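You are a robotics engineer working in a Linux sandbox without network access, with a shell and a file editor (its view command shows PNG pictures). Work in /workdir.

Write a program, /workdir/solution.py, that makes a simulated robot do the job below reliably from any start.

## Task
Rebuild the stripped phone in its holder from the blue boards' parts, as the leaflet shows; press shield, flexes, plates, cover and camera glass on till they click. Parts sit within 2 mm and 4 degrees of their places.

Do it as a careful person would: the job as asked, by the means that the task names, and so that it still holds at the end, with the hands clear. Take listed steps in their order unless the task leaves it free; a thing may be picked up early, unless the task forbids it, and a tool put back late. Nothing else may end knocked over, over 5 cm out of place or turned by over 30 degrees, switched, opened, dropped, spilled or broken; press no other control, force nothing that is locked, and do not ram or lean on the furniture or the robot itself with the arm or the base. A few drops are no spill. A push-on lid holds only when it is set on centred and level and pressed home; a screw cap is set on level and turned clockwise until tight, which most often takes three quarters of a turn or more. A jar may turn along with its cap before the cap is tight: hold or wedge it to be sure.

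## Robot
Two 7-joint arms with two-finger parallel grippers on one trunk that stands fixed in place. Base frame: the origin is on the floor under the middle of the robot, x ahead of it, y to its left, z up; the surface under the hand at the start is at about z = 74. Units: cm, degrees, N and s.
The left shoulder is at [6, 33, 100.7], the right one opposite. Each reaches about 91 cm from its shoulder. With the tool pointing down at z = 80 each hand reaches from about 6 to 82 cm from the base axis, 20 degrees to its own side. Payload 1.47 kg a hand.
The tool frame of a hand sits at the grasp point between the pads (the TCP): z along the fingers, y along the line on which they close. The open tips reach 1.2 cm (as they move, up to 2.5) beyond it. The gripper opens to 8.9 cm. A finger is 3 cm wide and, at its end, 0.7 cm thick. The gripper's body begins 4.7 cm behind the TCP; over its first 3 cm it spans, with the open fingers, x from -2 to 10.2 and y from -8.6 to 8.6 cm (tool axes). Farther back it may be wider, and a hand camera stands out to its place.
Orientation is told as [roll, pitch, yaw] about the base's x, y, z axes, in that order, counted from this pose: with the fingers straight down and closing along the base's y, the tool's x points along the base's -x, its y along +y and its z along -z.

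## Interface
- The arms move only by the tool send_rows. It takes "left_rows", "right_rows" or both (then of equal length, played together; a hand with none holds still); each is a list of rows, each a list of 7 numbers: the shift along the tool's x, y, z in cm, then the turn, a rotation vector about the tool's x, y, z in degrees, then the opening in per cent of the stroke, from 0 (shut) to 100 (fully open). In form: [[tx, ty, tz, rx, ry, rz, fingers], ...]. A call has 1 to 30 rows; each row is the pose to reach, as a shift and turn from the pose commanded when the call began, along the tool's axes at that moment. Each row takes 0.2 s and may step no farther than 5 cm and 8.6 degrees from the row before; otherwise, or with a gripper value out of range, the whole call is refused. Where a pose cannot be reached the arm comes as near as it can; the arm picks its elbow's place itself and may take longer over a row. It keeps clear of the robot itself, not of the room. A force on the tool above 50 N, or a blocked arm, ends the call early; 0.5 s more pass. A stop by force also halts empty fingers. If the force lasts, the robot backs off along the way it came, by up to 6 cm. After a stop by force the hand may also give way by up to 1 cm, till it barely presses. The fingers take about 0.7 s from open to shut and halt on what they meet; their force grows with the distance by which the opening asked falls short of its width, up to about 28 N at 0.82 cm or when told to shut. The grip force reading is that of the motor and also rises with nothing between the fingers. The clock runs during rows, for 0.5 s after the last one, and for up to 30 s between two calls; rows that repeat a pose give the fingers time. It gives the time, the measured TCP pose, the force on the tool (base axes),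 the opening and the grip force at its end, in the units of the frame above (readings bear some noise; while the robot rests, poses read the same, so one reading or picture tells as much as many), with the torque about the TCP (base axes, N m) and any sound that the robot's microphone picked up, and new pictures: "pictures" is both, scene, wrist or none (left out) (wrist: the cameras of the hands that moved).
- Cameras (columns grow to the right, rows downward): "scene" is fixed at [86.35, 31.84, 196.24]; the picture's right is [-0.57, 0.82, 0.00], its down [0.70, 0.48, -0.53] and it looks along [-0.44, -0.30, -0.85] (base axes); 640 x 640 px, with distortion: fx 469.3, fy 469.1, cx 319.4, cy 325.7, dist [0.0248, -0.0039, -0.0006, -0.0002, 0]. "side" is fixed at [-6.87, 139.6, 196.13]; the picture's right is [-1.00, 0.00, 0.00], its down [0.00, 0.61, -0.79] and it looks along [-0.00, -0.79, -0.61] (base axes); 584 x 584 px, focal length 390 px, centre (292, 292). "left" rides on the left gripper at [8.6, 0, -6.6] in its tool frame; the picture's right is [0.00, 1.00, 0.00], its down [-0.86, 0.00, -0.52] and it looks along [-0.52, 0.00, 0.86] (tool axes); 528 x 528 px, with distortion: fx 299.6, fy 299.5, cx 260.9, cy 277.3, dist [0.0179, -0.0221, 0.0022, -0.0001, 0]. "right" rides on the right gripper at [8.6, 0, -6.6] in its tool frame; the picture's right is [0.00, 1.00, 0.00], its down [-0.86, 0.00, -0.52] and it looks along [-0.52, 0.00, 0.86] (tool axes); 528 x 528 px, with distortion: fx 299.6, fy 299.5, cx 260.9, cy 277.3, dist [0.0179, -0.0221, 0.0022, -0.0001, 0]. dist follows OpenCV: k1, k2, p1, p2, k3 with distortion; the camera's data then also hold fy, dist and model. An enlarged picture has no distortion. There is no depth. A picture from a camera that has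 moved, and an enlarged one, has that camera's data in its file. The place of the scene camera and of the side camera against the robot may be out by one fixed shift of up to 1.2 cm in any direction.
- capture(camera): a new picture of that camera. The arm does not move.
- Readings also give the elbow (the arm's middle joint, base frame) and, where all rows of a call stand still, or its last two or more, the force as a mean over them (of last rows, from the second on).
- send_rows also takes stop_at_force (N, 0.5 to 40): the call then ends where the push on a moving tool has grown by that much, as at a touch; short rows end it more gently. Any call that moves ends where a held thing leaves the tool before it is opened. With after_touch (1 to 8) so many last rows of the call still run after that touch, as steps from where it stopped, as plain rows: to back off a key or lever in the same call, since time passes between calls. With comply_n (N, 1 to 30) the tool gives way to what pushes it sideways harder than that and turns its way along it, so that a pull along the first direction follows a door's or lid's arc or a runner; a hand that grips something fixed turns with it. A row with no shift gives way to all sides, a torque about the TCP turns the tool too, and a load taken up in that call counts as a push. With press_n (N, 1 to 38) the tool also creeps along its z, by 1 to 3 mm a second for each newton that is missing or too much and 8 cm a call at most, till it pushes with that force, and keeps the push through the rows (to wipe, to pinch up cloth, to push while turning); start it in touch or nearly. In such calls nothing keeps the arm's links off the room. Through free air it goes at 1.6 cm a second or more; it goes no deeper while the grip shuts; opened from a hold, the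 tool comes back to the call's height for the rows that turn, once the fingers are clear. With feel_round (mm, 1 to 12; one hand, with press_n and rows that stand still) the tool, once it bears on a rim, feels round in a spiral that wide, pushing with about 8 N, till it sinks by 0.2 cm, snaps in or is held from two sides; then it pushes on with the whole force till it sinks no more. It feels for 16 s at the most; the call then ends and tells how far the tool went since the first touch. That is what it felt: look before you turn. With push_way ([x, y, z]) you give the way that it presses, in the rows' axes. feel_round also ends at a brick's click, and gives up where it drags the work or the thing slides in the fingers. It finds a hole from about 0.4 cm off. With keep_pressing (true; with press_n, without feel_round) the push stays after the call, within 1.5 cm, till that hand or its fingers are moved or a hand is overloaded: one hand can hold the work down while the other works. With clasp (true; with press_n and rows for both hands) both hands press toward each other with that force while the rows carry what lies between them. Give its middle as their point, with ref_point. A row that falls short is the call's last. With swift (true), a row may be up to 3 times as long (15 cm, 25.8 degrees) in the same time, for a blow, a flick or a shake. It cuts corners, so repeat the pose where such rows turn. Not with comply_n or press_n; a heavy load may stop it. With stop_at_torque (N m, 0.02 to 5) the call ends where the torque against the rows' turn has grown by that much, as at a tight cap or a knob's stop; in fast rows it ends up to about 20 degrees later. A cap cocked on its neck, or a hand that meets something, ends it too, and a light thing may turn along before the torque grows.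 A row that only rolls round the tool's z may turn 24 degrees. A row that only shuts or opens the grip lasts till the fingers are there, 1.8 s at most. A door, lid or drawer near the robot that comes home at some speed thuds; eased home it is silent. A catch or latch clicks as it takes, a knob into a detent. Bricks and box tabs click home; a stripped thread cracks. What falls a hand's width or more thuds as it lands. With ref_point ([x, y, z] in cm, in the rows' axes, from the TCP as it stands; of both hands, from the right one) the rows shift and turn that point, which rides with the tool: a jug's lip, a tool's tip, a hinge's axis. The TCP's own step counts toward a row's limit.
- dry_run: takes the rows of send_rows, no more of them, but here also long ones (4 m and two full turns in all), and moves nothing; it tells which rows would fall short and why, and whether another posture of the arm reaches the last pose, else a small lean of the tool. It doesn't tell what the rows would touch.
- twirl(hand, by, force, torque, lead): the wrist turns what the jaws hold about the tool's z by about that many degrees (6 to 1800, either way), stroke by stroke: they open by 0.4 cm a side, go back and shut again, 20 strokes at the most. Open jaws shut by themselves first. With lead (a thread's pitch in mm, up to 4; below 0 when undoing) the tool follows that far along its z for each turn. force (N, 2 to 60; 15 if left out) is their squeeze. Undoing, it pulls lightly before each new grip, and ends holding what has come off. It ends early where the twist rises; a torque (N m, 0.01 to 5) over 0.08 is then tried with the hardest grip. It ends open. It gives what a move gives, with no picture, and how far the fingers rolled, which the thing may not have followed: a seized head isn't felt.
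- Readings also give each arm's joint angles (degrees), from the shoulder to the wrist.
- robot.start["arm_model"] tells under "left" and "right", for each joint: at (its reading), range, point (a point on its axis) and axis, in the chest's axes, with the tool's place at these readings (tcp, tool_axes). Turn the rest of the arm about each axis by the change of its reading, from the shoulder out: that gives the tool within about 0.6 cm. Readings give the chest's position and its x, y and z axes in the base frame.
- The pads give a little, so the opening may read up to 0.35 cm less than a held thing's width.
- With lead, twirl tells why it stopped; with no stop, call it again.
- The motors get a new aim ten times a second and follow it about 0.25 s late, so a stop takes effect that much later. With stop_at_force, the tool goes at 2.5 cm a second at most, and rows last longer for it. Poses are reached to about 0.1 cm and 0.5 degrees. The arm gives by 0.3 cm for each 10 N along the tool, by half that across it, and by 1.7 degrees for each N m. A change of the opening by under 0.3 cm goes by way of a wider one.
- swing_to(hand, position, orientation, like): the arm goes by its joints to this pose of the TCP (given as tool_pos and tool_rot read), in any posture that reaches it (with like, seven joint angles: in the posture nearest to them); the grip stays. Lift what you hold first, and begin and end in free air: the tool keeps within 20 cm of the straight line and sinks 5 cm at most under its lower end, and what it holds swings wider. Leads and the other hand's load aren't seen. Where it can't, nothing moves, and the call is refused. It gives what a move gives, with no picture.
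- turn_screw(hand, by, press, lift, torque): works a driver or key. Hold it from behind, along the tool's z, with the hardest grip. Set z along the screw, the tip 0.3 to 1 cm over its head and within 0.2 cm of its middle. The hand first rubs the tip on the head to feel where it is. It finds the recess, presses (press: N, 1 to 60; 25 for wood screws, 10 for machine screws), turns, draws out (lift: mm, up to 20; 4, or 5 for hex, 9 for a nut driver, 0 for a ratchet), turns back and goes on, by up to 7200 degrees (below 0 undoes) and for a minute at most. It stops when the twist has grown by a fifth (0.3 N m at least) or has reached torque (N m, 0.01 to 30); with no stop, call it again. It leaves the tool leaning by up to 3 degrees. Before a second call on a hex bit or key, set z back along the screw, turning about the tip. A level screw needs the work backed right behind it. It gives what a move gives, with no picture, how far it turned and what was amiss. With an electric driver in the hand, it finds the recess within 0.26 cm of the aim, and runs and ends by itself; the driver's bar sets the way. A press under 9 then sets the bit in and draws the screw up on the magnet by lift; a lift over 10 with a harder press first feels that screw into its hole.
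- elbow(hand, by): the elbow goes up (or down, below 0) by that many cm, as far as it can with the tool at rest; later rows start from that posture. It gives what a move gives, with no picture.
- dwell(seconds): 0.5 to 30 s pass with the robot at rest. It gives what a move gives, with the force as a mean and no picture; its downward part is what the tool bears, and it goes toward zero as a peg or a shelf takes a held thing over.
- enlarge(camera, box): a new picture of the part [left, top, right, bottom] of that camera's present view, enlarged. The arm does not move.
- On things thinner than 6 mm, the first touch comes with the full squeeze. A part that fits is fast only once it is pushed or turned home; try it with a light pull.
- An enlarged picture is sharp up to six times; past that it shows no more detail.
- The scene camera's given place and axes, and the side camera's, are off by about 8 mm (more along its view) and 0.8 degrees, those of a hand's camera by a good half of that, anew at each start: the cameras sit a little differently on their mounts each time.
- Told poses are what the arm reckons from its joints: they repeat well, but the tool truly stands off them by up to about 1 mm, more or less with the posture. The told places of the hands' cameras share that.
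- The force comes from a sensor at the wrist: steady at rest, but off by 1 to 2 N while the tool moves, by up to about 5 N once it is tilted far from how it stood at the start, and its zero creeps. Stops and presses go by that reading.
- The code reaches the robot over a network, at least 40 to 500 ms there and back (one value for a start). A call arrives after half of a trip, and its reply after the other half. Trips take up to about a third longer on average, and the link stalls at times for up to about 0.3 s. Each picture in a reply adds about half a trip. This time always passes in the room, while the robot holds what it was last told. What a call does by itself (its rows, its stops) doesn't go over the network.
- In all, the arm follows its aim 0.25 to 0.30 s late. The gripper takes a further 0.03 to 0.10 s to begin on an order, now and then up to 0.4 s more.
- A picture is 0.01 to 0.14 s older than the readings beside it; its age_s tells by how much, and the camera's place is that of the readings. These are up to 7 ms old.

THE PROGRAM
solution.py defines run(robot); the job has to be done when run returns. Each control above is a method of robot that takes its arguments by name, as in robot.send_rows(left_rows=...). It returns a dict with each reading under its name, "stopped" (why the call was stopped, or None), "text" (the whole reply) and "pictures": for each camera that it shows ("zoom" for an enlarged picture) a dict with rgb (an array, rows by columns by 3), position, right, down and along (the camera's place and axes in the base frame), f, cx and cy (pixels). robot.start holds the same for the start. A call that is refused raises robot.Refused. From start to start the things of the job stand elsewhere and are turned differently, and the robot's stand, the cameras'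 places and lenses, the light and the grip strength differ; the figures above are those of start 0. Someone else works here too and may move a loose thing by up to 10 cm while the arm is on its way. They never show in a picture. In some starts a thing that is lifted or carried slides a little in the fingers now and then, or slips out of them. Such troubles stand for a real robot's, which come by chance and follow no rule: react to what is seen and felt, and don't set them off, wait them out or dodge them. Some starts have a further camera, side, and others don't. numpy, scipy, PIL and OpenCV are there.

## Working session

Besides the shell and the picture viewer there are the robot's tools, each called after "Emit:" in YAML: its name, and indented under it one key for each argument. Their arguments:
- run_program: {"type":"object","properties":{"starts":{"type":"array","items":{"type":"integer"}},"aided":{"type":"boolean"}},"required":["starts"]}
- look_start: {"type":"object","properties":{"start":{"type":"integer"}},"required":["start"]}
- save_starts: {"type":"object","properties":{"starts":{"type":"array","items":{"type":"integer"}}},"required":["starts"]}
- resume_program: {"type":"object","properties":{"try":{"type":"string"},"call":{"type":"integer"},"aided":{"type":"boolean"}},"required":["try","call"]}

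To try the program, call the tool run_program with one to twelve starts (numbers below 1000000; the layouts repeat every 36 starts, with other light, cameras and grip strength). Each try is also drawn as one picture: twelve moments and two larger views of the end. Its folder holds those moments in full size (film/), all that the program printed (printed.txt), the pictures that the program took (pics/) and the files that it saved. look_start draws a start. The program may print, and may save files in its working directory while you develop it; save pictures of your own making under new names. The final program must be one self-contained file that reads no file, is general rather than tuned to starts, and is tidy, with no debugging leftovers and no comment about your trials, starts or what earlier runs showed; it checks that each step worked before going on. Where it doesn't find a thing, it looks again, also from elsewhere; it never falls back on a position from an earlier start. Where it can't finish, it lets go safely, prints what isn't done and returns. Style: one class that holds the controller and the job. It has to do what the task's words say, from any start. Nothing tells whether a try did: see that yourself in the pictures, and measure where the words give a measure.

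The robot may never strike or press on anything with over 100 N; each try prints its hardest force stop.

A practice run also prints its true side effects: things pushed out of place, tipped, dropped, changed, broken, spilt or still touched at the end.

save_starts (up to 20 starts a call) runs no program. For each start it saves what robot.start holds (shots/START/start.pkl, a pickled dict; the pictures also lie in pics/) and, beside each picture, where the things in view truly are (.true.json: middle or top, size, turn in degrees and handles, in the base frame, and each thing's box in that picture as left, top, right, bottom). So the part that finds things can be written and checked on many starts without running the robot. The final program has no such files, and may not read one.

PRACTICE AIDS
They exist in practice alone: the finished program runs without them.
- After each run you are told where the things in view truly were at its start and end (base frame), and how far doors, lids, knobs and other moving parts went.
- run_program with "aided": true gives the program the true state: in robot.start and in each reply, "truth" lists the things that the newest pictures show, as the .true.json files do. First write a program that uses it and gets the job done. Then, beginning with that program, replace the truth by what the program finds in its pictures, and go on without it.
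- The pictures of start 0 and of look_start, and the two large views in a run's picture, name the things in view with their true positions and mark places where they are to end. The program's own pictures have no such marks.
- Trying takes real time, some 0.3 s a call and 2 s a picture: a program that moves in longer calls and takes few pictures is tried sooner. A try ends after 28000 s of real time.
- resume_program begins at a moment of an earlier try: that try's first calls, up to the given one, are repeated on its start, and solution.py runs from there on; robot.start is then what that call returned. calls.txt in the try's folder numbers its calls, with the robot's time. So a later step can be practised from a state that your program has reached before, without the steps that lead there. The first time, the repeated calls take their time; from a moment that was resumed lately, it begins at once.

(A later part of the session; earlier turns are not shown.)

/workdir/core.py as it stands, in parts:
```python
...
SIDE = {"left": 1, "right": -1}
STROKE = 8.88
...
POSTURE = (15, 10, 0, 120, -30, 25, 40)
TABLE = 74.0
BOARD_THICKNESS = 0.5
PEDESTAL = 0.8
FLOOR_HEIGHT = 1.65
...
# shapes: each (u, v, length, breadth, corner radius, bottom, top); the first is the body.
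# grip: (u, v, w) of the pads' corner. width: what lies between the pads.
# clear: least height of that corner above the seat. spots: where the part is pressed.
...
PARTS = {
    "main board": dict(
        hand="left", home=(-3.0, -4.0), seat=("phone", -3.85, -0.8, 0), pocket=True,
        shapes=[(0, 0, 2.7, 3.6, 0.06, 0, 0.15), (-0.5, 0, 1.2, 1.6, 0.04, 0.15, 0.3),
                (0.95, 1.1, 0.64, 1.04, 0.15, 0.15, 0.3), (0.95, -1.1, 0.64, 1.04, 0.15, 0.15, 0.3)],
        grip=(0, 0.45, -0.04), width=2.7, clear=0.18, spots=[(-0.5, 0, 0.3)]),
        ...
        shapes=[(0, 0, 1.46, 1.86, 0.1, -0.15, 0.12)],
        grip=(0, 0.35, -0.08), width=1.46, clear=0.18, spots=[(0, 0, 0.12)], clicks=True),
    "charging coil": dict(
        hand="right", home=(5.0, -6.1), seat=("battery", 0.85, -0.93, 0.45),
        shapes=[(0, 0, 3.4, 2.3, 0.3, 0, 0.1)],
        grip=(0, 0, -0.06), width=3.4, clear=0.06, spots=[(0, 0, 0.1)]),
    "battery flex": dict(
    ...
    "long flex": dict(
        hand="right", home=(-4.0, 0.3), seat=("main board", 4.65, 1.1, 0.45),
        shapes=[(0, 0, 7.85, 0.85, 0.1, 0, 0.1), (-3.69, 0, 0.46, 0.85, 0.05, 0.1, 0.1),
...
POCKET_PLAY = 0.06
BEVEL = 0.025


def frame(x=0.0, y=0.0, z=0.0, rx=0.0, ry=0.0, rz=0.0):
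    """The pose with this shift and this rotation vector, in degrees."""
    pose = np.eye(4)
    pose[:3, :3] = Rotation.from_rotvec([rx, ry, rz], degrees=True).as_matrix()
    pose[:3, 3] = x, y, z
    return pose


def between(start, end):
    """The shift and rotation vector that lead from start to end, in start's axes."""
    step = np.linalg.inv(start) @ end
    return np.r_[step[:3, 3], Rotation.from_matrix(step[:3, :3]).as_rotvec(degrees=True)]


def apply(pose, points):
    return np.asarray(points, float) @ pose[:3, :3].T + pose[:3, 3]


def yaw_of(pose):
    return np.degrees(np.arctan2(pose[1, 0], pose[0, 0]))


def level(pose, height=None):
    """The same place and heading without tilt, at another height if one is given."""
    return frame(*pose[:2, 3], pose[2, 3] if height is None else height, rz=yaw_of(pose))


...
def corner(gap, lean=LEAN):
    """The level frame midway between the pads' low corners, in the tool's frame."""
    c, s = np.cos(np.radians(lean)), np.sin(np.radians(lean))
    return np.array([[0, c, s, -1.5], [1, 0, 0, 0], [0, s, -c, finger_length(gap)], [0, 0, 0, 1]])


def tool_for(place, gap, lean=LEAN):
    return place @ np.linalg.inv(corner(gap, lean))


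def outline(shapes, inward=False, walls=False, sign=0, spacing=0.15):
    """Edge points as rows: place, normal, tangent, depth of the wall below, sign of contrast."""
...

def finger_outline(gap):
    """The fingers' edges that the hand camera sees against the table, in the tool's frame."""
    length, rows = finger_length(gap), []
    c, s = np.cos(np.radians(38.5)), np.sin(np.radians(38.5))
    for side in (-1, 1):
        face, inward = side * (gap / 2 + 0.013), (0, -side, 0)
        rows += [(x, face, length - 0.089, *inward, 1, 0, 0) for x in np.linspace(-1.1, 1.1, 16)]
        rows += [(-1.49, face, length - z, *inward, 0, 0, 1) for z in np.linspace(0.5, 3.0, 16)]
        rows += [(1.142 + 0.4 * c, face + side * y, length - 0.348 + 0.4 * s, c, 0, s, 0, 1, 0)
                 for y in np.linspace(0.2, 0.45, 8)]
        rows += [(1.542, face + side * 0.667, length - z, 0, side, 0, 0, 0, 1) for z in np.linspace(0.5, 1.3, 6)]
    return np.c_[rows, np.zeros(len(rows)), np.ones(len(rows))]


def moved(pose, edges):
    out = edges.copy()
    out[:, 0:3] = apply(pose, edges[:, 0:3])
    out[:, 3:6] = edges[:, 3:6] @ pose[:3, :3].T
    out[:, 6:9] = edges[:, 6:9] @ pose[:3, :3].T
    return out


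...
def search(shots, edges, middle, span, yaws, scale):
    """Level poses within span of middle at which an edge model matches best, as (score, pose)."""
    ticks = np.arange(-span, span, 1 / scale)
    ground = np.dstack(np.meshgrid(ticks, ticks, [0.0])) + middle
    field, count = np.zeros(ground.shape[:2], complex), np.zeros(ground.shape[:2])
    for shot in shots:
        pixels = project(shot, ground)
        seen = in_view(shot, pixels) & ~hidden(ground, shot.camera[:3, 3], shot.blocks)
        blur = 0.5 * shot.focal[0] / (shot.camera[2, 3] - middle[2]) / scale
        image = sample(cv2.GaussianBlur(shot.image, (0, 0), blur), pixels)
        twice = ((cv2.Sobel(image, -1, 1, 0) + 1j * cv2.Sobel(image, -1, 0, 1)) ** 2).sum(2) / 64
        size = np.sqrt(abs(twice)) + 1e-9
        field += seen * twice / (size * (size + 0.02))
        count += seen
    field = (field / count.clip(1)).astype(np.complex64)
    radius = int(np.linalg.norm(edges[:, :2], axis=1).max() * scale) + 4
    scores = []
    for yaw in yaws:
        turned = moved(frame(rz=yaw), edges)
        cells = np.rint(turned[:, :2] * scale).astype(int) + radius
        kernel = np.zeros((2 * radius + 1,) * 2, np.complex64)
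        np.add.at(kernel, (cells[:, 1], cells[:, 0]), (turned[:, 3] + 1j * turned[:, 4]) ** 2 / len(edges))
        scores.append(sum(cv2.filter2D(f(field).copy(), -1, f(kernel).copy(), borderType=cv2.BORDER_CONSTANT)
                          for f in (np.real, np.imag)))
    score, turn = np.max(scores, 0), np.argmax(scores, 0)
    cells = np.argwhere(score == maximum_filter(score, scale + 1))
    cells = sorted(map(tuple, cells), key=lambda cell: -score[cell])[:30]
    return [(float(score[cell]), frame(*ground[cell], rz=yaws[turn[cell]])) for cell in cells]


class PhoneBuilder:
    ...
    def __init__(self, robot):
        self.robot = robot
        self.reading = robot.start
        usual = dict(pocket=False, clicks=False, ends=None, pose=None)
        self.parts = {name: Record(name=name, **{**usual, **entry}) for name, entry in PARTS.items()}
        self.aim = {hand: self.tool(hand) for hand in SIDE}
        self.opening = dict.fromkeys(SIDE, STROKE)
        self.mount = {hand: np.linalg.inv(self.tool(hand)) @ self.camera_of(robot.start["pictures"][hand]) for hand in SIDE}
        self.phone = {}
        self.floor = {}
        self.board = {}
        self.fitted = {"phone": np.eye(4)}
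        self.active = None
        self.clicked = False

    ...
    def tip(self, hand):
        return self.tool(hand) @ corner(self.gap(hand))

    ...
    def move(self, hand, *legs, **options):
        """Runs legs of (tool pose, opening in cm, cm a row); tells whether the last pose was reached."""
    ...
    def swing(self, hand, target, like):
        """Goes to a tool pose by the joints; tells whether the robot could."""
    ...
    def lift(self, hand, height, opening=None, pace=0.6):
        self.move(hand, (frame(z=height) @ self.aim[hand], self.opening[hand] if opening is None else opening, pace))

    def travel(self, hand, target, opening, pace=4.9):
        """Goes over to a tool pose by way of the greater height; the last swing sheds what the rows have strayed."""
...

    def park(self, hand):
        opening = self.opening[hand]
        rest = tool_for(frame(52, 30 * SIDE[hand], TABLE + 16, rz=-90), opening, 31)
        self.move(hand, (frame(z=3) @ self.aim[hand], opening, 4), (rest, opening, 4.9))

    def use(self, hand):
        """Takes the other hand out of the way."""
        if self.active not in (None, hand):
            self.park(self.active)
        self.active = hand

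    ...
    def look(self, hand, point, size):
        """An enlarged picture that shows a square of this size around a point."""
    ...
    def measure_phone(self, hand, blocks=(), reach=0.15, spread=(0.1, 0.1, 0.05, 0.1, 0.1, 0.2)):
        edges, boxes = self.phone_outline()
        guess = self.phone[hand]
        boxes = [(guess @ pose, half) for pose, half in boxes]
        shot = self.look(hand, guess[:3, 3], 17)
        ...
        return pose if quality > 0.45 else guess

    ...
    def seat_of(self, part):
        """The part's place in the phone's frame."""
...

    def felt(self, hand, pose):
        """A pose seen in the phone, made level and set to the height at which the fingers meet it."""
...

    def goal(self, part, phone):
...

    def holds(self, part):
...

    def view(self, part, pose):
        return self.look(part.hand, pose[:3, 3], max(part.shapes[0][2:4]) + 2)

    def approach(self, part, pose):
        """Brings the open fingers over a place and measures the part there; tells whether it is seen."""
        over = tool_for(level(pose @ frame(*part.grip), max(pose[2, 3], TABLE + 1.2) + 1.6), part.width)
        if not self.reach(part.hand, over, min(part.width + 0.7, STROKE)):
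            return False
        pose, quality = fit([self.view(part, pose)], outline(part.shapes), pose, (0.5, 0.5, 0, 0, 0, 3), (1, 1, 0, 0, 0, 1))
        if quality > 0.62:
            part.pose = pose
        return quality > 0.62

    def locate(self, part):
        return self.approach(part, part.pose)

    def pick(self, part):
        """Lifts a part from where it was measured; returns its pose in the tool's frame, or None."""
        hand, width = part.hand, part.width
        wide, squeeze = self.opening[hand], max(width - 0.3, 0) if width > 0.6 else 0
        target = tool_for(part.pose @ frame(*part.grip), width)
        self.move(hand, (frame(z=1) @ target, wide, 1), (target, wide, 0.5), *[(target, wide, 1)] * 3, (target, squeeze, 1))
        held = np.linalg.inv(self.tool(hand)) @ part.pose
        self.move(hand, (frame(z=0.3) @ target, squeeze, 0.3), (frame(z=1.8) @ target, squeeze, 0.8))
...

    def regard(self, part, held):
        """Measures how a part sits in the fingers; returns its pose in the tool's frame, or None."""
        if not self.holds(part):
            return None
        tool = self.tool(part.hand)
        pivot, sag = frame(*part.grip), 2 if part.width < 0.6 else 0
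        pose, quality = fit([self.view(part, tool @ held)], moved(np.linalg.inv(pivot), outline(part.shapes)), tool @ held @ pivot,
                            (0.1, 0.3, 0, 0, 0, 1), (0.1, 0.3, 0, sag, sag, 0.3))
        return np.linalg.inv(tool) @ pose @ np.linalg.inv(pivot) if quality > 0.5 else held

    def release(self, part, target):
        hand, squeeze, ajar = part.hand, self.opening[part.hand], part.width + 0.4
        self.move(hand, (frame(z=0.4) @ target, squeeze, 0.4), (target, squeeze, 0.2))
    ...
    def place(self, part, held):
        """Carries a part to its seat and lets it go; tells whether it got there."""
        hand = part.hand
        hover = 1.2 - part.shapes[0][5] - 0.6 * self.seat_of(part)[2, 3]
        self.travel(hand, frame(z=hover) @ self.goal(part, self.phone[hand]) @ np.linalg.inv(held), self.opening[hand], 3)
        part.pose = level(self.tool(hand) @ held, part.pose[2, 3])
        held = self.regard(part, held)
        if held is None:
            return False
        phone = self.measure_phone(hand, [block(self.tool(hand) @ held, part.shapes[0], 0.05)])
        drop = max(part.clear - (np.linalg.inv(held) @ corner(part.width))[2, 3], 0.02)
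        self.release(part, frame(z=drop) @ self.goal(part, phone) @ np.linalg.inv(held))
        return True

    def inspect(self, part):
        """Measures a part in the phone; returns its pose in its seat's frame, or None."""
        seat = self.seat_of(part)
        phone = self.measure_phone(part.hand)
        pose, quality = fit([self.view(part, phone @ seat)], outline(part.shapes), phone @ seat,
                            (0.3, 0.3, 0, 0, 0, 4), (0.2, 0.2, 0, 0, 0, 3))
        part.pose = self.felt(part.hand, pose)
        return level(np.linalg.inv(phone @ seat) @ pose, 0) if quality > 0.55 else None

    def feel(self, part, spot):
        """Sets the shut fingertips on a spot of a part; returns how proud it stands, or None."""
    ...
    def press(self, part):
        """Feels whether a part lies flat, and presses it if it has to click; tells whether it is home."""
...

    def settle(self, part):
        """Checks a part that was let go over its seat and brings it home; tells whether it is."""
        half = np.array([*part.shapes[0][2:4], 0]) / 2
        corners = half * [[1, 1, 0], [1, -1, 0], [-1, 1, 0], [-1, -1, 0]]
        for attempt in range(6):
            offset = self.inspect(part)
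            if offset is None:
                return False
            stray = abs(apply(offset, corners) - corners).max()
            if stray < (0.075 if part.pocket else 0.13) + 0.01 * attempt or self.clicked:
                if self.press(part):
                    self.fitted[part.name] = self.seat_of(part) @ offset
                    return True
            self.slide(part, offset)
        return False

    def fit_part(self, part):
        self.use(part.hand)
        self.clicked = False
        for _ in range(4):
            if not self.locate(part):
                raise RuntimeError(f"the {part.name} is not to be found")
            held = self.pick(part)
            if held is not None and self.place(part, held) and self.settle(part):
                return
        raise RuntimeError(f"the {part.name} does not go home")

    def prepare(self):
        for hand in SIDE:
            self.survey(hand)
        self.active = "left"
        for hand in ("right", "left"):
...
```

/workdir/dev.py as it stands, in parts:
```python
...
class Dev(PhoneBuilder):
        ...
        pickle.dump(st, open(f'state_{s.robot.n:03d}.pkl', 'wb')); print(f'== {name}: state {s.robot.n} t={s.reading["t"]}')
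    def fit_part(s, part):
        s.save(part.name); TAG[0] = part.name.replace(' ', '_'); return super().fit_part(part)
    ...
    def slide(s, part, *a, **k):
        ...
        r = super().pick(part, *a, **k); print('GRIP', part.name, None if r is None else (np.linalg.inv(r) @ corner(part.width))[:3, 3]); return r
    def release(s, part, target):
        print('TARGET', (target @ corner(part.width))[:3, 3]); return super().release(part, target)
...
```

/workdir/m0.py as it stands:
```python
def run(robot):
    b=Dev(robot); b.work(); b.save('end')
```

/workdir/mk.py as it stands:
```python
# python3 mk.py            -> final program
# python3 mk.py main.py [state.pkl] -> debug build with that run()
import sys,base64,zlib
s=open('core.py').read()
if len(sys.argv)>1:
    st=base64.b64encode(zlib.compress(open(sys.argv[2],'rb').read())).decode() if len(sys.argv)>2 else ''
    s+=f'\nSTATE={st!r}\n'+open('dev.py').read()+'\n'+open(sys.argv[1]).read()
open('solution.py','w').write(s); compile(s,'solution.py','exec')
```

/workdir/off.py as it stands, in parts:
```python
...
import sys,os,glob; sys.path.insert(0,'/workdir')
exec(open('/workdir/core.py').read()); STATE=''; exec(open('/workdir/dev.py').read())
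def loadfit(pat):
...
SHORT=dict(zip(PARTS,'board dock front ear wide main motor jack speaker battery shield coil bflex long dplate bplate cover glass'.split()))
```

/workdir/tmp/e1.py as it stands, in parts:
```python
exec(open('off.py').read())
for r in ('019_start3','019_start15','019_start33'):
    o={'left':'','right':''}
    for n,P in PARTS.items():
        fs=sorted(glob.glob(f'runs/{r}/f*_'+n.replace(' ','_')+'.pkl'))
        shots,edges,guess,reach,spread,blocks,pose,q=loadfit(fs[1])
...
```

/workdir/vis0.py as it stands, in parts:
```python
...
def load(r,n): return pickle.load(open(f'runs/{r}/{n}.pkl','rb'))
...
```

```bash
cd /workdir && cat > ed.py <<'E'
# tiny edit helper: rep(old,new), method(name,text)
import re
S={'s':open('/workdir/core.py').read()}
def rep(a,b):
    assert S['s'].count(a)==1,(S['s'].count(a),a); S['s']=S['s'].replace(a,b)
def method(name,text,indent='    '):
    s=S['s']; m=re.search(r'^'+indent+r'def '+name+r'\(',s,re.M); assert m,name
    e=re.compile(r'^\n+(?=('+indent+r'(def |# |@))|def |class )',re.M).search(s,m.end())
    S['s']=s[:m.start()]+(text.strip('\n')+'\n' if text else '')+s[e.start()+(0 if text else 1):]
def save(): open('/workdir/core.py','w').write(S['s']); compile(S['s'],'core','exec')
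E
python3 - <<'E'
exec(open('/workdir/ed.py').read())
rep('''        shapes=[(0, 0, 3.4, 2.3, 0.3, 0, 0.1)],
''','''        shapes=[(0, 0, 3.4, 2.3, 0.3, 0, 0.1)], rings=[(1.505, 1.015), (0.73, 0.332)],
''')
rep("# grip: (u, v, w)","# rings: half axes of printed ellipses, for a part whose body looks like its seat.\n# grip: (u, v, w)")
rep('seat=("main board", 4.65, 1.1, 0.45)','seat=("phone", 0.8, 0.3, 0.45)')
rep("grip=(0, 0.35, -0.08), width=1.46","grip=(0, 0.17, -0.08), width=1.46")
rep('''def finger_outline(gap):''','''def ring_outline(rings, height):
    rows = []
    for a, b in rings:
        for turn in np.linspace(0, 2 * np.pi, 60, endpoint=False):
            c, s = np.cos(turn), np.sin(turn)
            x, y = np.array([b * c, a * s]) / np.hypot(b * c, a * s)
            rows.append([a * c, b * s, height, x, y, 0, -y, x, 0, 0, 0])
    return np.array(rows)


def finger_outline(gap):''')
rep('''    ticks = np.arange(-span, span, 1 / scale)
''','''    radius = int(np.linalg.norm(edges[:, :2], axis=1).max() * scale) + 4
    ticks = np.arange(-span * scale - radius, span * scale + radius) / scale
''')
rep('''    radius = int(np.linalg.norm(edges[:, :2], axis=1).max() * scale) + 4
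    scores = []
''','''    inner, scores = np.s_[radius:-radius, radius:-radius], []
''')
rep('''                          for f in (np.real, np.imag)))''','''                          for f in (np.real, np.imag))[inner])''')
rep("frame(*ground[cell], rz","frame(*ground[inner][cell], rz")
rep('''        usual = dict(pocket=False, clicks=False, ends=None, pose=None)
        self.parts = {name: Record(name=name, **{**usual, **entry}) for name, entry in PARTS.items()}
''','''        usual = dict(pocket=False, clicks=False, rings=None, ends=None, pose=None)
        self.parts = {name: Record(name=name, **{**usual, **entry}) for name, entry in PARTS.items()}
        for part in self.parts.values():
            part.size, part.top = max(part.shapes[0][2:4]), part.shapes[0][6]
            part.edges = ring_outline(part.rings, part.top) if part.rings else outline(part.shapes)
''')
method('park','''
    def park(self, hand):
        """Goes aside by the joints, which also brings the elbow back up."""
        rest = tool_for(frame(52, 30 * SIDE[hand], TABLE + 16, rz=-90), self.opening[hand], 31)
        self.lift(hand, max(TABLE + 10 - self.tip(hand)[2, 3], 0), pace=3)
        if not self.swing(hand, rest, POSTURE):
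            self.travel(hand, rest, self.opening[hand])
''')
method('view','''
    def view(self, part, pose):
        return self.look(part.hand, pose[:3, 3], part.size + 2.5)

    def matches(self, part, shots, place, span, turn, count):
        """Fits a part to the likeliest places within span cm and turn degrees of a place; as (pose, quality)."""
        step = np.clip(12 / part.size, 1, 8)
        yaws = yaw_of(place) + np.arange(-turn, turn, step)
        edges = outline(part.shapes) if span > 3 else part.edges
        found = search(shots, edges, place[:3, 3] + [0, 0, part.top], span, yaws, 10 if span > 3 else 20)
        return [fit(shots, edges, level(pose, place[2, 3]), (0.15, 0.15, 0, 0, 0, step), (0.3, 0.3, 0.1, 0, 0, step))
                for _, pose in found[:count]]

    def measure(self, part, place, reach, spread):
        """Measures a part that should lie at a place, or else near it; returns its pose and the fit's quality."""
        shots = [self.view(part, place)]
        pose, quality = fit(shots, part.edges, place, reach, spread)
        if quality < 0.8:
            other, better = max(self.matches(part, shots, place, 1.5, 30, 4), key=lambda match: match[1])
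            if better > quality + 0.08:
                return other, better
        return pose, quality
''')
method('approach','''
    def approach(self, part, place):
        """Brings the open fingers over a place and measures the part there; tells whether it is seen."""
        for _ in range(2):
            over = level(place @ frame(*part.grip), max(place[2, 3], TABLE + 1.2) + 1.6)
            if not self.reach(part.hand, tool_for(over, part.width), min(part.width + 0.7, STROKE)):
                return False
            pose, quality = self.measure(part, place, (0.5, 0.5, 0, 0, 0, 2), (1, 1, 0, 0, 0, 1))
            if quality < 0.62:
                return False
            shift, place = between(place, pose), pose
            if np.linalg.norm(shift[:2]) < 0.7 and abs(shift[5]) < 4:
                break
        part.pose = place
        return True
''')
method('locate','''
    def seek(self, part, middle):
        """Looks from two sides for a part that has strayed to near a point; returns likely poses, the best first."""
        hand, shots = part.hand, []
        for side in (-4, 4):
            self.reach(hand, tool_for(frame(middle[0] - 8, middle[1] + side, TABLE + 13, rz=-90), 0, 40), 0)
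            shots.append(self.look(hand, [*middle[:2], TABLE + 1], 24 + part.size))
        found = []
        for height in (0, BOARD_THICKNESS, BOARD_THICKNESS + PEDESTAL, FLOOR_HEIGHT + 0.2):
            found += self.matches(part, shots, frame(*middle[:2], TABLE + height), 12, 180, 5)
        taken = [other.pose[:2, 3] for other in self.parts.values() if other is not part and other.name not in self.fitted]
        poses = []
        for pose, quality in sorted(found, key=lambda match: -match[1]):
            if quality > 0.45 and all(np.linalg.norm(pose[:2, 3] - point) > 0.7 for point in taken):
                taken.append(pose[:2, 3])
                poses.append(pose if pose[1, 0] < 0 else pose @ frame(rz=180))
        return poses[:3]

    def locate(self, part):
        """Finds a part that is not where it was, and leaves the open fingers over it."""
        for place in (part.pose, self.board[part.hand], self.phone[part.hand]):
            if any(self.approach(part, pose) for pose in self.seek(part, place[:3, 3])):
                return
        raise RuntimeError(f"the {part.name} is not to be found")
''')
method('pick','''
    def pick(self, part, deeper):
        """Lifts a part from where it was measured; returns its pose in the tool's frame, or None."""
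        hand, width = part.hand, part.width
        wide, squeeze = self.opening[hand], max(width - 0.3, 0) if width > 0.6 else 0
        grip = part.pose @ frame(*part.grip) @ frame(z=-deeper)
        target = tool_for(grip, width)
        if not self.move(hand, (frame(z=1) @ target, wide, 1), (frame(z=0.3) @ target, wide, 0.35), (target, wide, 0.15), stop_at_force=3):
            target = tool_for(level(grip, max(self.tip(hand)[2, 3] + 0.02, grip[2, 3])), width)
        self.move(hand, (target, wide, 1), (target, squeeze, 1))
        held = np.linalg.inv(self.tool(hand)) @ part.pose
        self.move(hand, (frame(z=0.3) @ target, squeeze, 0.3), (frame(z=max(TABLE + 3.1 - part.pose[2, 3], 1)) @ target, squeeze, 0.8))
        return held if self.holds(part) else None
''')
method('regard','''
    def regard(self, part, held):
        """Measures how a part sits in the fingers, which centre it; returns its pose in the tool's frame, or None."""
        if not self.holds(part):
            return None
        tool, pads, pivot = self.tool(part.hand), corner(part.width), frame(*part.grip)
        guess = tool @ pads @ frame(0, *(np.linalg.inv(pads) @ held @ pivot)[1:3, 3])
        length, sag = part.shapes[0][2], 2 if part.width < 0.6 else 0
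        pose, quality = fit([self.view(part, tool @ held)], moved(np.linalg.inv(pivot), part.edges), guess,
                            (0, 0.5, 0, 0, 0, 0.3 * length), (0.005, 0.3, 0, sag, sag, 0.06 * length))
        return np.linalg.inv(tool) @ (pose if quality > 0.5 else guess) @ np.linalg.inv(pivot)
''')
method('inspect','''
    def inspect(self, part):
        """Measures a part in the phone; returns its pose in its seat's frame, or None."""
        seat = self.measure_phone(part.hand) @ self.seat_of(part)
        turn = 1.5 if part.pocket else 5
        pose, quality = self.measure(part, seat, (0.3, 0.3, 0, 0, 0, turn), (0.2, 0.2, 0.1, 0, 0, turn))
        offset = level(np.linalg.inv(seat) @ pose, 0)
        part.pose = self.felt(part.hand, seat @ offset)
        return offset if quality > 0.6 else None
''')
method('settle','''
    def settle(self, part):
        """Checks a part that was let go over its seat and brings it home; tells whether it is."""
        half = np.array([*part.shapes[0][2:4], 0]) / 2
        corners = half * [[1, 1, 0], [1, -1, 0], [-1, 1, 0], [-1, -1, 0]]
        for attempt in range(6):
            offset = self.inspect(part)
            if offset is None:
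                if not self.clicked:
                    return False
                offset = np.eye(4)
            stray = abs(apply(offset, corners) - corners).max()
            if self.clicked or stray < (0.075 if part.pocket else 0.13) + 0.01 * attempt:
                if self.press(part):
                    self.fitted[part.name] = self.seat_of(part) @ offset
                    return True
            elif stray > 1 or abs(yaw_of(offset)) > 12:
                return False
            self.slide(part, offset)
        return False
''')
method('fit_part','''
    def fit_part(self, part):
        """Picks, places and checks a part, and fetches it again where it goes astray."""
        self.use(part.hand)
        self.clicked, in_sight, misses = False, True, 0
        for _ in range(6):
            if not (in_sight and self.approach(part, part.pose)):
                self.locate(part)
            held = self.pick(part, 0.07 * misses)
            misses = misses + 1 if held is None else 0
            in_sight = held is None or self.place(part, held)
            if held is not None and in_sight and self.settle(part):
                return
        raise RuntimeError(f"the {part.name} does not go home")
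''')
save()
d=open('/workdir/dev.py').read()
d=d.replace("    def release(s, part, target):","""    def seek(s, part, middle):
        r = super().seek(part, middle); print('SEEK', part.name, middle, [(p[:3, 3].round(2).tolist(), round(yaw_of(p))) for p in r]); return r
    def release(s, part, target):""")
open('/workdir/dev.py','w').write(d)
E
cat > tmp/e2.py <<'E'
exec(open('off.py').read())
fit=_fit
import time
class Fake(PhoneBuilder):
    def __init__(s):
        st=pickle.load(open('shots/3/start.pkl','rb')); super().__init__(Record(start=st))
    def view(s,part,pose): return s.sh
b=Fake()
for r in ('019_start3','019_start15','019_start33'):
    o=''
    for n,part in b.parts.items():
        fs=sorted(glob.glob(f'runs/{r}/f*_'+n.replace(' ','_')+'.pkl'))
        for f in fs[4::2]:
            shots,edges,guess,reach,spread,blocks,pose,q=loadfit(f); b.sh=shots[0]
            turn = 1.5 if part.pocket else 5; t=time.time()
            p,q=b.measure(part,guess,(0.3, 0.3, 0, 0, 0, turn), (0.2, 0.2, 0.1, 0, 0, turn)); e=between(guess,p)
            o+=f" {SHORT[n]}({e[0]:.2f},{e[1]:.2f},z{e[2]:.2f},{e[5]:.1f} q{q:.2f})"
    print(r,o)
E
python3 tmp/e2.py
```

```text
019_start3  board(0.02,0.00,z0.13,-0.2 q0.99) dock(-0.01,0.01,z0.16,0.6 q0.89) front(0.02,-0.01,z-0.12,-0.1 q1.00) ear(0.01,-0.00,z-0.20,1.4 q0.94) wide(-0.01,-0.02,z-0.37,-0.2 q1.00) main(-0.00,0.05,z-0.31,-0.1 q1.00) motor(-0.03,0.01,z-0.19,0.0 q1.00) jack(0.01,0.01,z0.04,0.0 q0.84) speaker(0.02,0.02,z0.06,0.3 q1.00) battery(0.02,0.00,z0.03,-0.0 q0.93) shield(-0.04,-0.01,z0.01,-5.0 q1.00) coil(0.02,0.00,z0.00,0.5 q0.96) coil(0.01,0.23,z-0.01,0.7 q0.95) coil(0.07,0.33,z-0.01,0.6 q0.95) bflex(0.02,-0.04,z0.19,-0.0 q1.00) long(-0.01,0.42,z-0.04,6.4 q0.94) long(0.03,-0.01,z0.10,-0.4 q1.00) dplate(0.07,-0.02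,z0.01,-0.2 q0.90) bplate(0.01,-0.03,z0.11,0.2 q0.96) cover(-0.06,0.00,z0.07,-0.0 q0.99) glass(0.07,-0.01,z-0.26,-0.0 q0.89)
019_start15  board(-0.01,-0.01,z0.09,0.0 q1.00) dock(-0.03,0.01,z0.10,-0.1 q0.81) front(0.01,0.01,z-0.02,0.1 q1.00) ear(0.02,-0.00,z-0.16,-0.4 q0.95) wide(0.01,-0.02,z-0.33,0.1 q1.00) main(0.02,0.05,z-0.21,-0.4 q0.98) motor(0.06,0.01,z-0.20,0.0 q1.00) jack(0.00,0.05,z0.13,0.1 q0.88) speaker(0.03,0.03,z0.06,0.5 q0.99) battery(0.02,0.01,z0.04,-0.1 q0.91) shield(-0.03,-0.01,z0.06,0.0 q1.00) coil(-0.01,-0.01,z-0.00,-0.4 q1.00) coil(0.04,0.10,z-0.00,-0.5 q1.00) bflex(0.03,0.05,z0.19,-0.3 q1.00) long(0.08,-0.06,z0.02,-0.6 q0.91) dplate(-0.00,-0.02,z0.09,-0.2 q0.87) bplate(-0.00,-0.04,z0.13,0.1 q0.97) cover(0.01,-0.01,z0.10,-0.3 q1.00) glass(0.05,-0.06,z-0.12,0.1 q0.92)
019_start33  board(0.02,0.02,z0.11,-0.3 q1.00) dock(0.02,0.01,z0.17,-0.4 q0.94) front(0.03,0.01,z-0.05,0.1 q1.00) ear(0.01,-0.02,z-0.21,-0.1 q0.94) wide(-0.01,0.02,z-0.36,0.0 q1.00) main(-0.01,0.06,z-0.32,0.5 q1.00) motor(0.00,-0.02,z-0.22,0.0 q1.00) jack(-0.01,0.02,z0.14,-0.4 q0.91) speaker(-0.02,0.03,z0.07,0.3 q1.00) battery(0.03,0.00,z0.04,-0.3 q0.94) shield(-0.04,-0.03,z0.01,1.4 q1.00) coil(-0.09,-0.03,z0.00,0.2 q1.00) bflex(-0.02,-0.03,z0.18,2.4 q1.00) long(0.08,-0.05,z0.02,0.1 q0.87) dplate(0.02,-0.01,z0.06,0.1 q0.80) bplate(-0.02,-0.04,z0.08,0.2 q0.95) cover(0.05,-0.02,z0.06,-0.1 q0.99) glass(-0.06,-0.06,z-0.16,0.4 q0.86)
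```

```bash
cd /workdir && python3 - <<'E'
exec(open('/workdir/ed.py').read())
rep('''        pose, quality = self.measure(part, seat, (0.3, 0.3, 0, 0, 0, turn), (0.2, 0.2, 0.1, 0, 0, turn))
''','''        pose, quality = self.measure(part, seat @ frame(z=0.1 * part.clicks), (0.3, 0.3, 0, 0, 0, turn),
                                     (0.2, 0.2, 0.006 * part.size, 0, 0, turn))
''')
rep('''        self.release(part, frame(z=drop) @ self.goal(part, phone) @ np.linalg.inv(held))
''','''        self.release(part, self.goal(part, phone) @ frame(0, DRAG * part.width, drop) @ np.linalg.inv(held))
''')
rep('''BEVEL = 0.025
''','''BEVEL = 0.025
DRAG = 0.007  # how far opening fingers draw a part back, for each cm of its width
''')
save()
E
sed -i 's/p,q=b.measure(part,guess,/p,q=b.measure(part,guess@frame(z=.1*part.clicks),/; s/(0.2, 0.2, 0.1, 0, 0, turn)/(0.2, 0.2, .006*part.size, 0, 0, turn)/' tmp/e2.py; python3 tmp/e2.py; python3 mk.py m0.py
```

```text
019_start3  board(0.03,-0.01,z0.04,-0.2 q0.99) dock(-0.01,0.01,z0.01,0.4 q0.94) front(0.02,-0.01,z-0.00,-0.0 q1.00) ear(0.01,0.01,z-0.00,1.3 q0.94) wide(-0.00,-0.02,z-0.00,0.0 q1.00) main(0.00,0.03,z-0.00,-1.2 q1.00) motor(-0.02,0.01,z-0.00,0.0 q0.97) jack(0.01,0.01,z0.00,0.1 q0.84) speaker(0.02,0.02,z0.00,0.3 q1.00) battery(0.02,-0.00,z0.02,0.0 q0.87) shield(-0.03,-0.01,z0.09,-5.0 q1.00) coil(0.02,0.00,z0.00,0.5 q0.96) coil(0.01,0.23,z-0.00,0.7 q0.95) coil(0.07,0.33,z-0.00,0.6 q0.95) bflex(0.01,-0.04,z0.11,-0.0 q1.00) long(-0.06,0.42,z0.16,6.4 q0.97) long(0.03,-0.01,z0.12,-0.4 q1.00) dplate(0.07,-0.02,z0.06,-0.2 q0.88) bplate(0.01,-0.03,z0.11,0.2 q0.98) cover(-0.06,0.00,z0.07,-0.0 q0.99) glass(0.07,-0.01,z-0.25,-0.1 q0.90)
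019_start15  board(-0.01,-0.02,z0.03,0.1 q0.98) dock(-0.02,0.01,z0.00,-0.1 q0.81) front(0.01,0.01,z-0.00,0.1 q1.00) ear(0.02,0.01,z-0.00,-0.4 q0.95) wide(0.01,-0.01,z-0.00,0.0 q1.00) main(0.02,0.04,z-0.00,0.1 q1.00) motor(0.06,0.02,z-0.00,0.0 q1.00) jack(0.00,0.04,z0.00,0.0 q0.88) speaker(0.03,0.03,z0.00,0.5 q1.00) battery(0.02,0.01,z0.03,-0.0 q0.92) shield(-0.03,-0.01,z0.10,0.0 q1.00) coil(-0.01,-0.01,z-0.00,-0.4 q1.00) coil(0.04,0.10,z-0.00,-0.5 q1.00) bflex(0.03,0.05,z0.11,-0.3 q1.00) long(0.02,-0.04,z0.22,-0.6 q0.98) dplate(-0.00,-0.02,z0.11,-0.2 q0.84) bplate(-0.00,-0.04,z0.12,0.1 q0.97) cover(0.01,-0.01,z0.10,-0.3 q1.00) glass(0.05,-0.06,z-0.10,0.1 q0.92)
019_start33  board(0.02,0.02,z0.04,-0.3 q1.00) dock(0.03,0.00,z0.01,-0.6 q0.93) front(0.03,0.02,z-0.00,0.1 q1.00) ear(0.01,-0.01,z-0.00,-0.2 q0.94) wide(0.00,0.03,z-0.00,-0.0 q1.00) main(-0.00,0.03,z-0.00,0.4 q1.00) motor(0.00,-0.01,z-0.00,0.0 q1.00) jack(-0.01,0.01,z0.00,-0.4 q0.92) speaker(-0.02,0.02,z0.00,0.3 q1.00) battery(0.03,0.00,z0.03,-0.3 q0.94) shield(-0.04,-0.03,z0.09,1.4 q1.00) coil(-0.09,-0.03,z0.00,0.2 q1.00) bflex(-0.02,-0.04,z0.11,2.4 q1.00) long(-0.05,-0.04,z0.11,0.2 q0.88) dplate(0.02,-0.01,z0.09,0.1 q0.80) bplate(-0.02,-0.04,z0.10,0.2 q0.96) cover(0.05,-0.02,z0.07,-0.1 q0.99) glass(-0.05,-0.06,z-0.14,0.4 q0.86)
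```

Emit:
run_program:
  starts: [1,2,4,5,6,7,8,9,10,11,12,13]

```text
start 1: the program ran to its end; ended at 735 s after 485 calls; force stops 0; side effects: none; picture: runs/021_start1/film.png
truly, at the start (base frame, cm): green main board middle [66.5, 30.6, 75.5], turned -85.0 degrees; blue dock board middle [58.2, -6.2, 75.5], turned -116.0 degrees; ear speaker middle [58.9, 31.2, 75.5], turned -85.0 degrees; front camera middle [59.3, 27.0, 75.6], turned -85.0 degrees; main camera middle [59.6, 22.8, 75.7], turned -85.0 degrees; wide camera middle [63.5, 23.1, 75.7], turned -85.0 degrees; speaker box middle [55.8, -11.1, 75.6], turned -116.0 degrees; coin motor middle [53.8, -15.0, 75.5], turned -116.0 degrees; headphone jack middle [52.1, -18.6, 75.6], turned -116.0 degrees; slim battery middle [63.0, -10.1, 75.5], turned -116.0 degrees; charging coil middle [57.8, -19.0, 75.4], turned -116.0 degrees; chip shield middle [67.8, 24.7, 75.3], turned -85.0 degrees; long flex middle [67.5, -13.8, 75.2], turned -116.0 degrees; battery flex middle [62.0, -21.7, 75.2], turned -116.0 degrees; board cover plate middle [73.6, 30.3, 75.4], turned -85.0 degrees; dock cover plate middle [75.0, 24.6, 75.4], turned -85.0 degrees
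truly, at the end (base frame, cm): green main board middle [68.7, 12.3, 75.8], turned -90.0 degrees; blue dock board middle [69.5, 3.2, 75.9], turned -90.0 degrees; ear speaker middle [69.2, 14.4, 75.9], turned -90.0 degrees; main camera middle [71.4, 14.2, 76.0], turned -90.0 degrees; wide camera middle [71.4, 12.7, 76.0], turned -90.0 degrees; speaker box middle [67.5, 3.2, 75.9], turned -90.0 degrees; slim battery middle [69.1, 7.7, 75.9], turned -90.0 degrees; charging coil middle [66.6, 6.1, 76.0], turned -91.0 degrees; chip shield middle [68.7, 12.8, 76.0], turned -91.0 degrees; long flex middle [69.8, 7.6, 76.0], turned -90.0 degrees; board cover plate middle [68.7, 12.9, 76.4], turned -90.0 degrees; dock cover plate middle [69.5, 3.1, 76.4], turned -90.0 degrees; purple back cover middle [69.4, 8.5, 76.4], turned -90.0 degrees; camera glass middle [71.4, 13.4, 76.8], turned -89.0 degrees; fingerprint reader middle [59.2, 42.3, 75.5], turned -90.0 degrees; stop sleeve middle [63.5, 40.1, 75.3], turned -90.0 degrees
0 t712.9 l tip [81.159 28.717 77.184] yaw -85.4 tilt [ 0.1 -0.1] gap 3.33 8.1N F [1.1, 0.3, 0.0] E [ 31  27 115] J [ 15  51 -14  95  -2  -9  17] 
GRIP camera glass [-0.007  0.013  0.111]
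#471 t715.2 l tip [71.536 13.603 77.093] yaw -90.0 tilt [ 0.  -0.1] gap 3.33 7.7N F [0.9, 1.3, 0.2] E [ 24  17 118] J [ 46  45 -28 112   9 -14  22] 
#472 t716.3 l tip [71.461 13.397 77.112] yaw -90.2 tilt [-0.1 -0.2] gap 3.33 8.0N F [1.0, 0.6, 0.1] E [ 24  17 118] J [ 46  45 -28 112  10 -14  22] 
  fit f120_camera_glass q=0.63 d=[-0.002 -0.014  0.    -0.     0.     0.016] at [71.436 13.4   77.099] -90.20
  fit f121_camera_glass q=0.83 d=[-0.042 -0.009  0.061  0.005  0.004  0.122] at [69.503  8.509 75.675] -89.97
TARGET [71.491 13.481 76.638]
#475 t719.0 l tip [71.456 13.437 76.753] yaw -90.2 tilt [ 0.  -0.2] gap 3.33 8.4N F [1.1, 1.0, 1.0] E [ 25  17 118] J [ 46  46 -28 112  10 -14  22] 
#476 t720.9 l tip [71.293 13.488 78.08 ] yaw -90.2 tilt [-0.1 -0.2] gap 5.15 0.1N F [0.9, 0.3, 0.2] E [ 24  18 119] J [ 46  44 -29 113   9 -13  22] 
  fit f122_camera_glass q=0.91 d=[-0.036 -0.017  0.016 -0.01   0.027  0.215] at [69.495  8.502 75.63 ] -89.88
  fit f123_camera_glass q=1.00 d=[ 0.043  0.016 -0.035  0.    -0.     0.466] at [71.44  13.437 76.468] -89.73
RESULT camera glass [0.043 0.016 0.466]
#479 t723.6 l tip [71.458 13.373 77.795] yaw -89.7 tilt [-0.1 -0.2] gap 0.0 22.9N F [0.9, 0.3, 0.2] E [ 24  17 118] J [ 47  44 -29 112  10 -13  22] 
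#480 t724.7 l tip [71.458 13.383 77.785] yaw -89.7 tilt [-0.1 -0.2] gap 0.0 22.9N F [0.6, 0.6, 0.2] E [ 24  17 118] J [ 47  44 -29 112  10 -13  22] 
#481 t727.0 l tip [71.408 13.392 76.945] yaw -89.8 tilt [-0.1 -0.2] gap 0.0 22.6N F [0.7, 0.6, 0.0] E [ 24  17 118] J [ 46  46 -29 112  10 -14  22] stopped in row 7 (left hand): the force on the tool changed by as much as w heard: snap
HEIGHT camera glass 0.169
#482 t729.9 l tip [71.578 13.397 76.835] yaw -89.6 tilt [-0.1 -0.1] gap 0.0 22.2N F [-0.1, 1.3, 7.2] E [ 24  17 118] J [ 46  46 -29 112  10 -14  22] 
#483 t731.6 l tip [71.383 13.456 78.159] yaw -89.7 tilt [-0.6  0.1] gap 0.0 22.2N F [0.7, 0.6, 0.4] E [ 24  18 119] J [ 47  44 -30 112  10 -12  22] 
#484 t733.0 l tip [71.413 13.423 83.989] yaw -89.7 tilt [-0.6  0. ] gap 0.0 22.7N F [1.0, 0.6, 0.3] E [ 21  18 122] J [ 51  36 -34 114   9  -5  20] 
#485 t735.2 l tip [51.959 29.95  89.979] yaw -89.9 tilt [-13.8  -0. ] gap 0.0 22.2N F [0.5, 0.4, 0.4] E [  5  37 130] J [ 29 -15 -28 150 -31  13  28] 
The phone is rebuilt.
== end: state 485 t=735.2

start 2: the program ran to its end; ended at 576 s after 476 calls; force stops 0; side effects: none; picture: runs/021_start2/film.png
truly, at the start (base frame, cm): green main board middle [64.6, 31.4, 75.5], turned -89.0 degrees; blue dock board middle [59.8, -10.6, 75.5], turned -83.0 degrees; ear speaker middle [57.1, 32.5, 75.5], turned -89.0 degrees; front camera middle [57.1, 28.3, 75.6], turned -89.0 degrees; main camera middle [57.2, 24.1, 75.7], turned -89.0 degrees; wide camera middle [61.1, 24.1, 75.7], turned -89.0 degrees; speaker box middle [60.5, -16.0, 75.6], turned -83.0 degrees; coin motor middle [61.0, -20.4, 75.5], turned -83.0 degrees; headphone jack middle [61.5, -24.3, 75.6], turned -83.0 degrees; slim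 battery middle [65.9, -11.3, 75.5], turned -83.0 degrees; charging coil middle [66.5, -21.5, 75.4], turned -83.0 degrees; chip shield middle [65.5, 25.4, 75.3], turned -89.0 degrees; long flex middle [71.7, -11.8, 75.2], turned -83.0 degrees; battery flex middle [71.5, -21.5, 75.2], turned -83.0 degrees; board cover plate middle [71.6, 30.7, 75.4], turned -89.0 degrees; dock cover plate middle [72.7, 24.9, 75.4], turned -89.0 degrees
truly, at the end (base frame, cm): green main board middle [73.7, 12.3, 75.8], turned -90.0 degrees; blue dock board middle [74.5, 3.2, 75.9], turned -90.0 degrees; ear speaker middle [74.2, 14.4, 75.9], turned -90.0 degrees; main camera middle [76.4, 14.2, 76.0], turned -90.0 degrees; wide camera middle [76.4, 12.7, 76.0], turned -90.0 degrees; slim battery middle [74.1, 7.7, 75.9], turned -90.0 degrees; chip shield middle [73.7, 12.8, 76.0], turned -90.0 degrees; long flex middle [74.8, 7.7, 76.0], turned -90.0 degrees; board cover plate middle [73.7, 12.9, 76.4], turned -89.0 degrees; dock cover plate middle [74.5, 3.2, 76.4], turned -90.0 degrees; purple back cover middle [74.5, 8.5, 76.1], turned -90.0 degrees; camera glass middle [76.4, 13.5, 76.7], turned -90.0 degrees; fingerprint reader middle [64.2, 42.3, 75.5], turned -90.0 degrees; small blue parts board middle [68.6, 28.5, 74.6], turned -89.0 degrees; stop sleeve middle [68.5, 40.1, 75.3], turned -90.0 degrees; earpiece middle [64.2, 47.3, 75.5], turned -90.0 degrees
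J [ 40  51 -26 100  12  -8  19] 
  fit f115_camera_glass q=0.69 d=[-0.005  0.015 -0.     0.    -0.    -0.035] at [76.305 13.352 77.023] -89.59
  fit f116_camera_glass q=0.78 d=[-0.043 -0.052 -0.023  0.029 -0.028  0.015] at [74.408  8.558 75.475] -89.91
TARGET [76.31  13.476 76.446]
#466 t562.3 l tip [76.318 13.438 76.521] yaw -89.6 tilt [ 0.  -0.4] gap 3.28 8.0N F [-0.7, 0.6, 1.6] E [ 27  18 115] J [ 40  51 -25 100  12  -9  19] 
#467 t563.9 l tip [76.175 13.425 77.87 ] yaw -89.5 tilt [ 0.3 -0. ] gap 5.21 0.0N F [-0.4, -0.2, 0.5] E [ 27  18 116] J [ 41  50 -27 100  12  -8  19] 
  fit f117_camera_glass q=0.84 d=[ 0.01  -0.062 -0.057 -0.005  0.005  0.039] at [74.397  8.504 75.442] -89.89
  fit f118_camera_glass q=0.74 d=[-0.02   0.    -0.016  0.    -0.    -0.941] at [76.256 13.446 76.297] -90.43
  fit f119_camera_glass q=0.80 d=[ 0.029  0.006 -0.143  0.     0.     0.078] at [76.262 13.447 76.171] -90.15
  fit f120_camera_glass q=0.46 d=[-0.004  0.015 -0.023  0.     0.    -0.741] at [76.37  11.932 76.291] -83.65
  fit f121_camera_glass q=0.49 d=[ 0.024 -0.031 -0.129  0.     0.     3.662] at [76.274 14.805 76.185] -90.22
  fit f122_camera_glass q=0.35 d=[-0.028 -0.145  0.019  0.     0.     4.941] at [74.914 13.614 76.333] -88.94
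RESULT camera glass [-0.02   0.    -0.941]
#470 t565.9 l tip [76.247 13.466 77.63 ] yaw -90.3 tilt [0.3 0. ] gap 0.0 18.4N F [-0.1, -0.2, 0.5] E [ 27  18 116] J [ 40  50 -26 101  12  -9  18] 
#471 t566.7 l tip [76.247 13.476 77.63 ] yaw -90.3 tilt [0.3 0. ] gap 0.0 18.6N F [-0.2, -0.2, 0.5] E [ 27  18 116] J [ 40  50 -26 101  12  -9  18] 
#472 t568.8 l tip [76.257 13.426 76.72 ] yaw -90.3 tilt [0.3 0. ] gap 0.0 18.3N F [-0.3, -0.2, 1.1] E [ 27  18 115] J [ 40  51 -25 100  12  -9  18] stopped in row 8 (left hand): the force on the tool changed by as much as w heard: snap
HEIGHT camera glass 0.126
#473 t571.5 l tip [76.377 13.387 76.65 ] yaw -90.2 tilt [ 0.3 -0.2] gap 0.0 17.0N F [-2.3, 0.3, 8.2] E [ 27  18 115] J [ 40  51 -25 100  12  -9  18] 
#474 t572.9 l tip [76.203 13.517 77.994] yaw -90.3 tilt [-0.2  0.2] gap 0.0 18.5N F [-0.1, -0.2, 0.6] E [ 27  18 116] J [ 40  49 -26 101  12  -8  18] 
#475 t574.1 l tip [76.143 13.397 83.984] yaw -90.3 tilt [-0.2  0.2] gap 0.0 18.7N F [-0.4, -0.3, 0.6] E [ 24  19 119] J [ 43  42 -29 102  11  -2  17] 
#476 t576.0 l tip [51.974 29.974 90.019] yaw -89.9 tilt [-13.9   0.1] gap 0.0 18.5N F [-0.1, -0.3, 0.4] E [  5  37 130] J [ 31 -15 -31 150 -33  14  29] 
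The phone is rebuilt.
== end: state 476 t=576.0

start 4: the program ran to its end; ended at 536 s after 421 calls; force stops 0; side effects: none; picture: runs/021_start4/film.png
truly, at the start (base frame, cm): green main board middle [67.4, 26.9, 75.5], turned -92.0 degrees; blue dock board middle [61.9, -19.7, 75.5], turned -71.0 degrees; ear speaker middle [60.0, 28.4, 75.5], turned -92.0 degrees; main camera middle [59.7, 20.0, 75.7], turned -92.0 degrees; wide camera middle [63.6, 19.8, 75.7], turned -92.0 degrees; speaker box middle [63.6, -24.8, 75.6], turned -71.0 degrees; coin motor middle [65.1, -29.0, 75.5], turned -71.0 degrees; headphone jack middle [66.3, -32.8, 75.6], turned -71.0 degrees; slim battery middle [68.1, -19.1, 75.5], turned -71.0 degrees; charging coil middle [70.7, -29.0, 75.4], turned -71.0 degrees; chip shield middle [68.0, 20.9, 75.3], turned -92.0 degrees; long flex middle [73.8, -18.4, 75.2], turned -71.0 degrees; battery flex middle [75.6, -28.0, 75.2], turned -71.0 degrees; board cover plate middle [74.4, 25.8, 75.4], turned -92.0 degrees; dock cover plate middle [75.2, 20.0, 75.4], turned -92.0 degrees; purple back cover middle [82.9, -19.6, 75.8], turned -71.0 degrees
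truly, at the end (base frame, cm): green main board middle [73.7, 7.3, 75.8], turned -90.0 degrees; ear speaker middle [74.3, 9.4, 75.9], turned -90.0 degrees; front camera middle [72.4, 9.4, 75.9], turned -90.0 degrees; main camera middle [76.4, 9.2, 76.0], turned -90.0 degrees; wide camera middle [76.4, 7.7, 76.0], turned -90.0 degrees; slim battery middle [74.1, 2.7, 75.9], turned -90.0 degrees; charging coil middle [73.1, 1.8, 76.2], turned -90.0 degrees; chip shield middle [73.7, 7.8, 76.0], turned -92.0 degrees; long flex middle [74.8, 2.7, 76.0], turned -90.0 degrees; board cover plate middle [73.7, 7.9, 76.4], turned -89.0 degrees; dock cover plate middle [74.5, -1.8, 76.4], turned -90.0 degrees; purple back cover middle [74.5, 3.5, 76.1], turned -90.0 degrees; camera glass middle [76.4, 8.4, 76.7], turned -90.0 degrees; fingerprint reader middle [64.2, 37.3, 75.5], turned -90.0 degrees; earpiece middle [64.2, 42.3, 75.5], turned -90.0 degrees; stop sleeve middle [68.5, 35.1, 75.3], turned -90.0 degrees
 55 -31  94  16  -4  22] 
  fit f153_camera_glass q=0.75 d=[-0.003  0.015  0.     0.     0.    -0.021] at [76.501  8.387 77.147] -90.18
  fit f154_camera_glass q=0.88 d=[-0.027  0.002  0.03   0.02   0.001  0.064] at [74.495  3.5   75.674] -89.91
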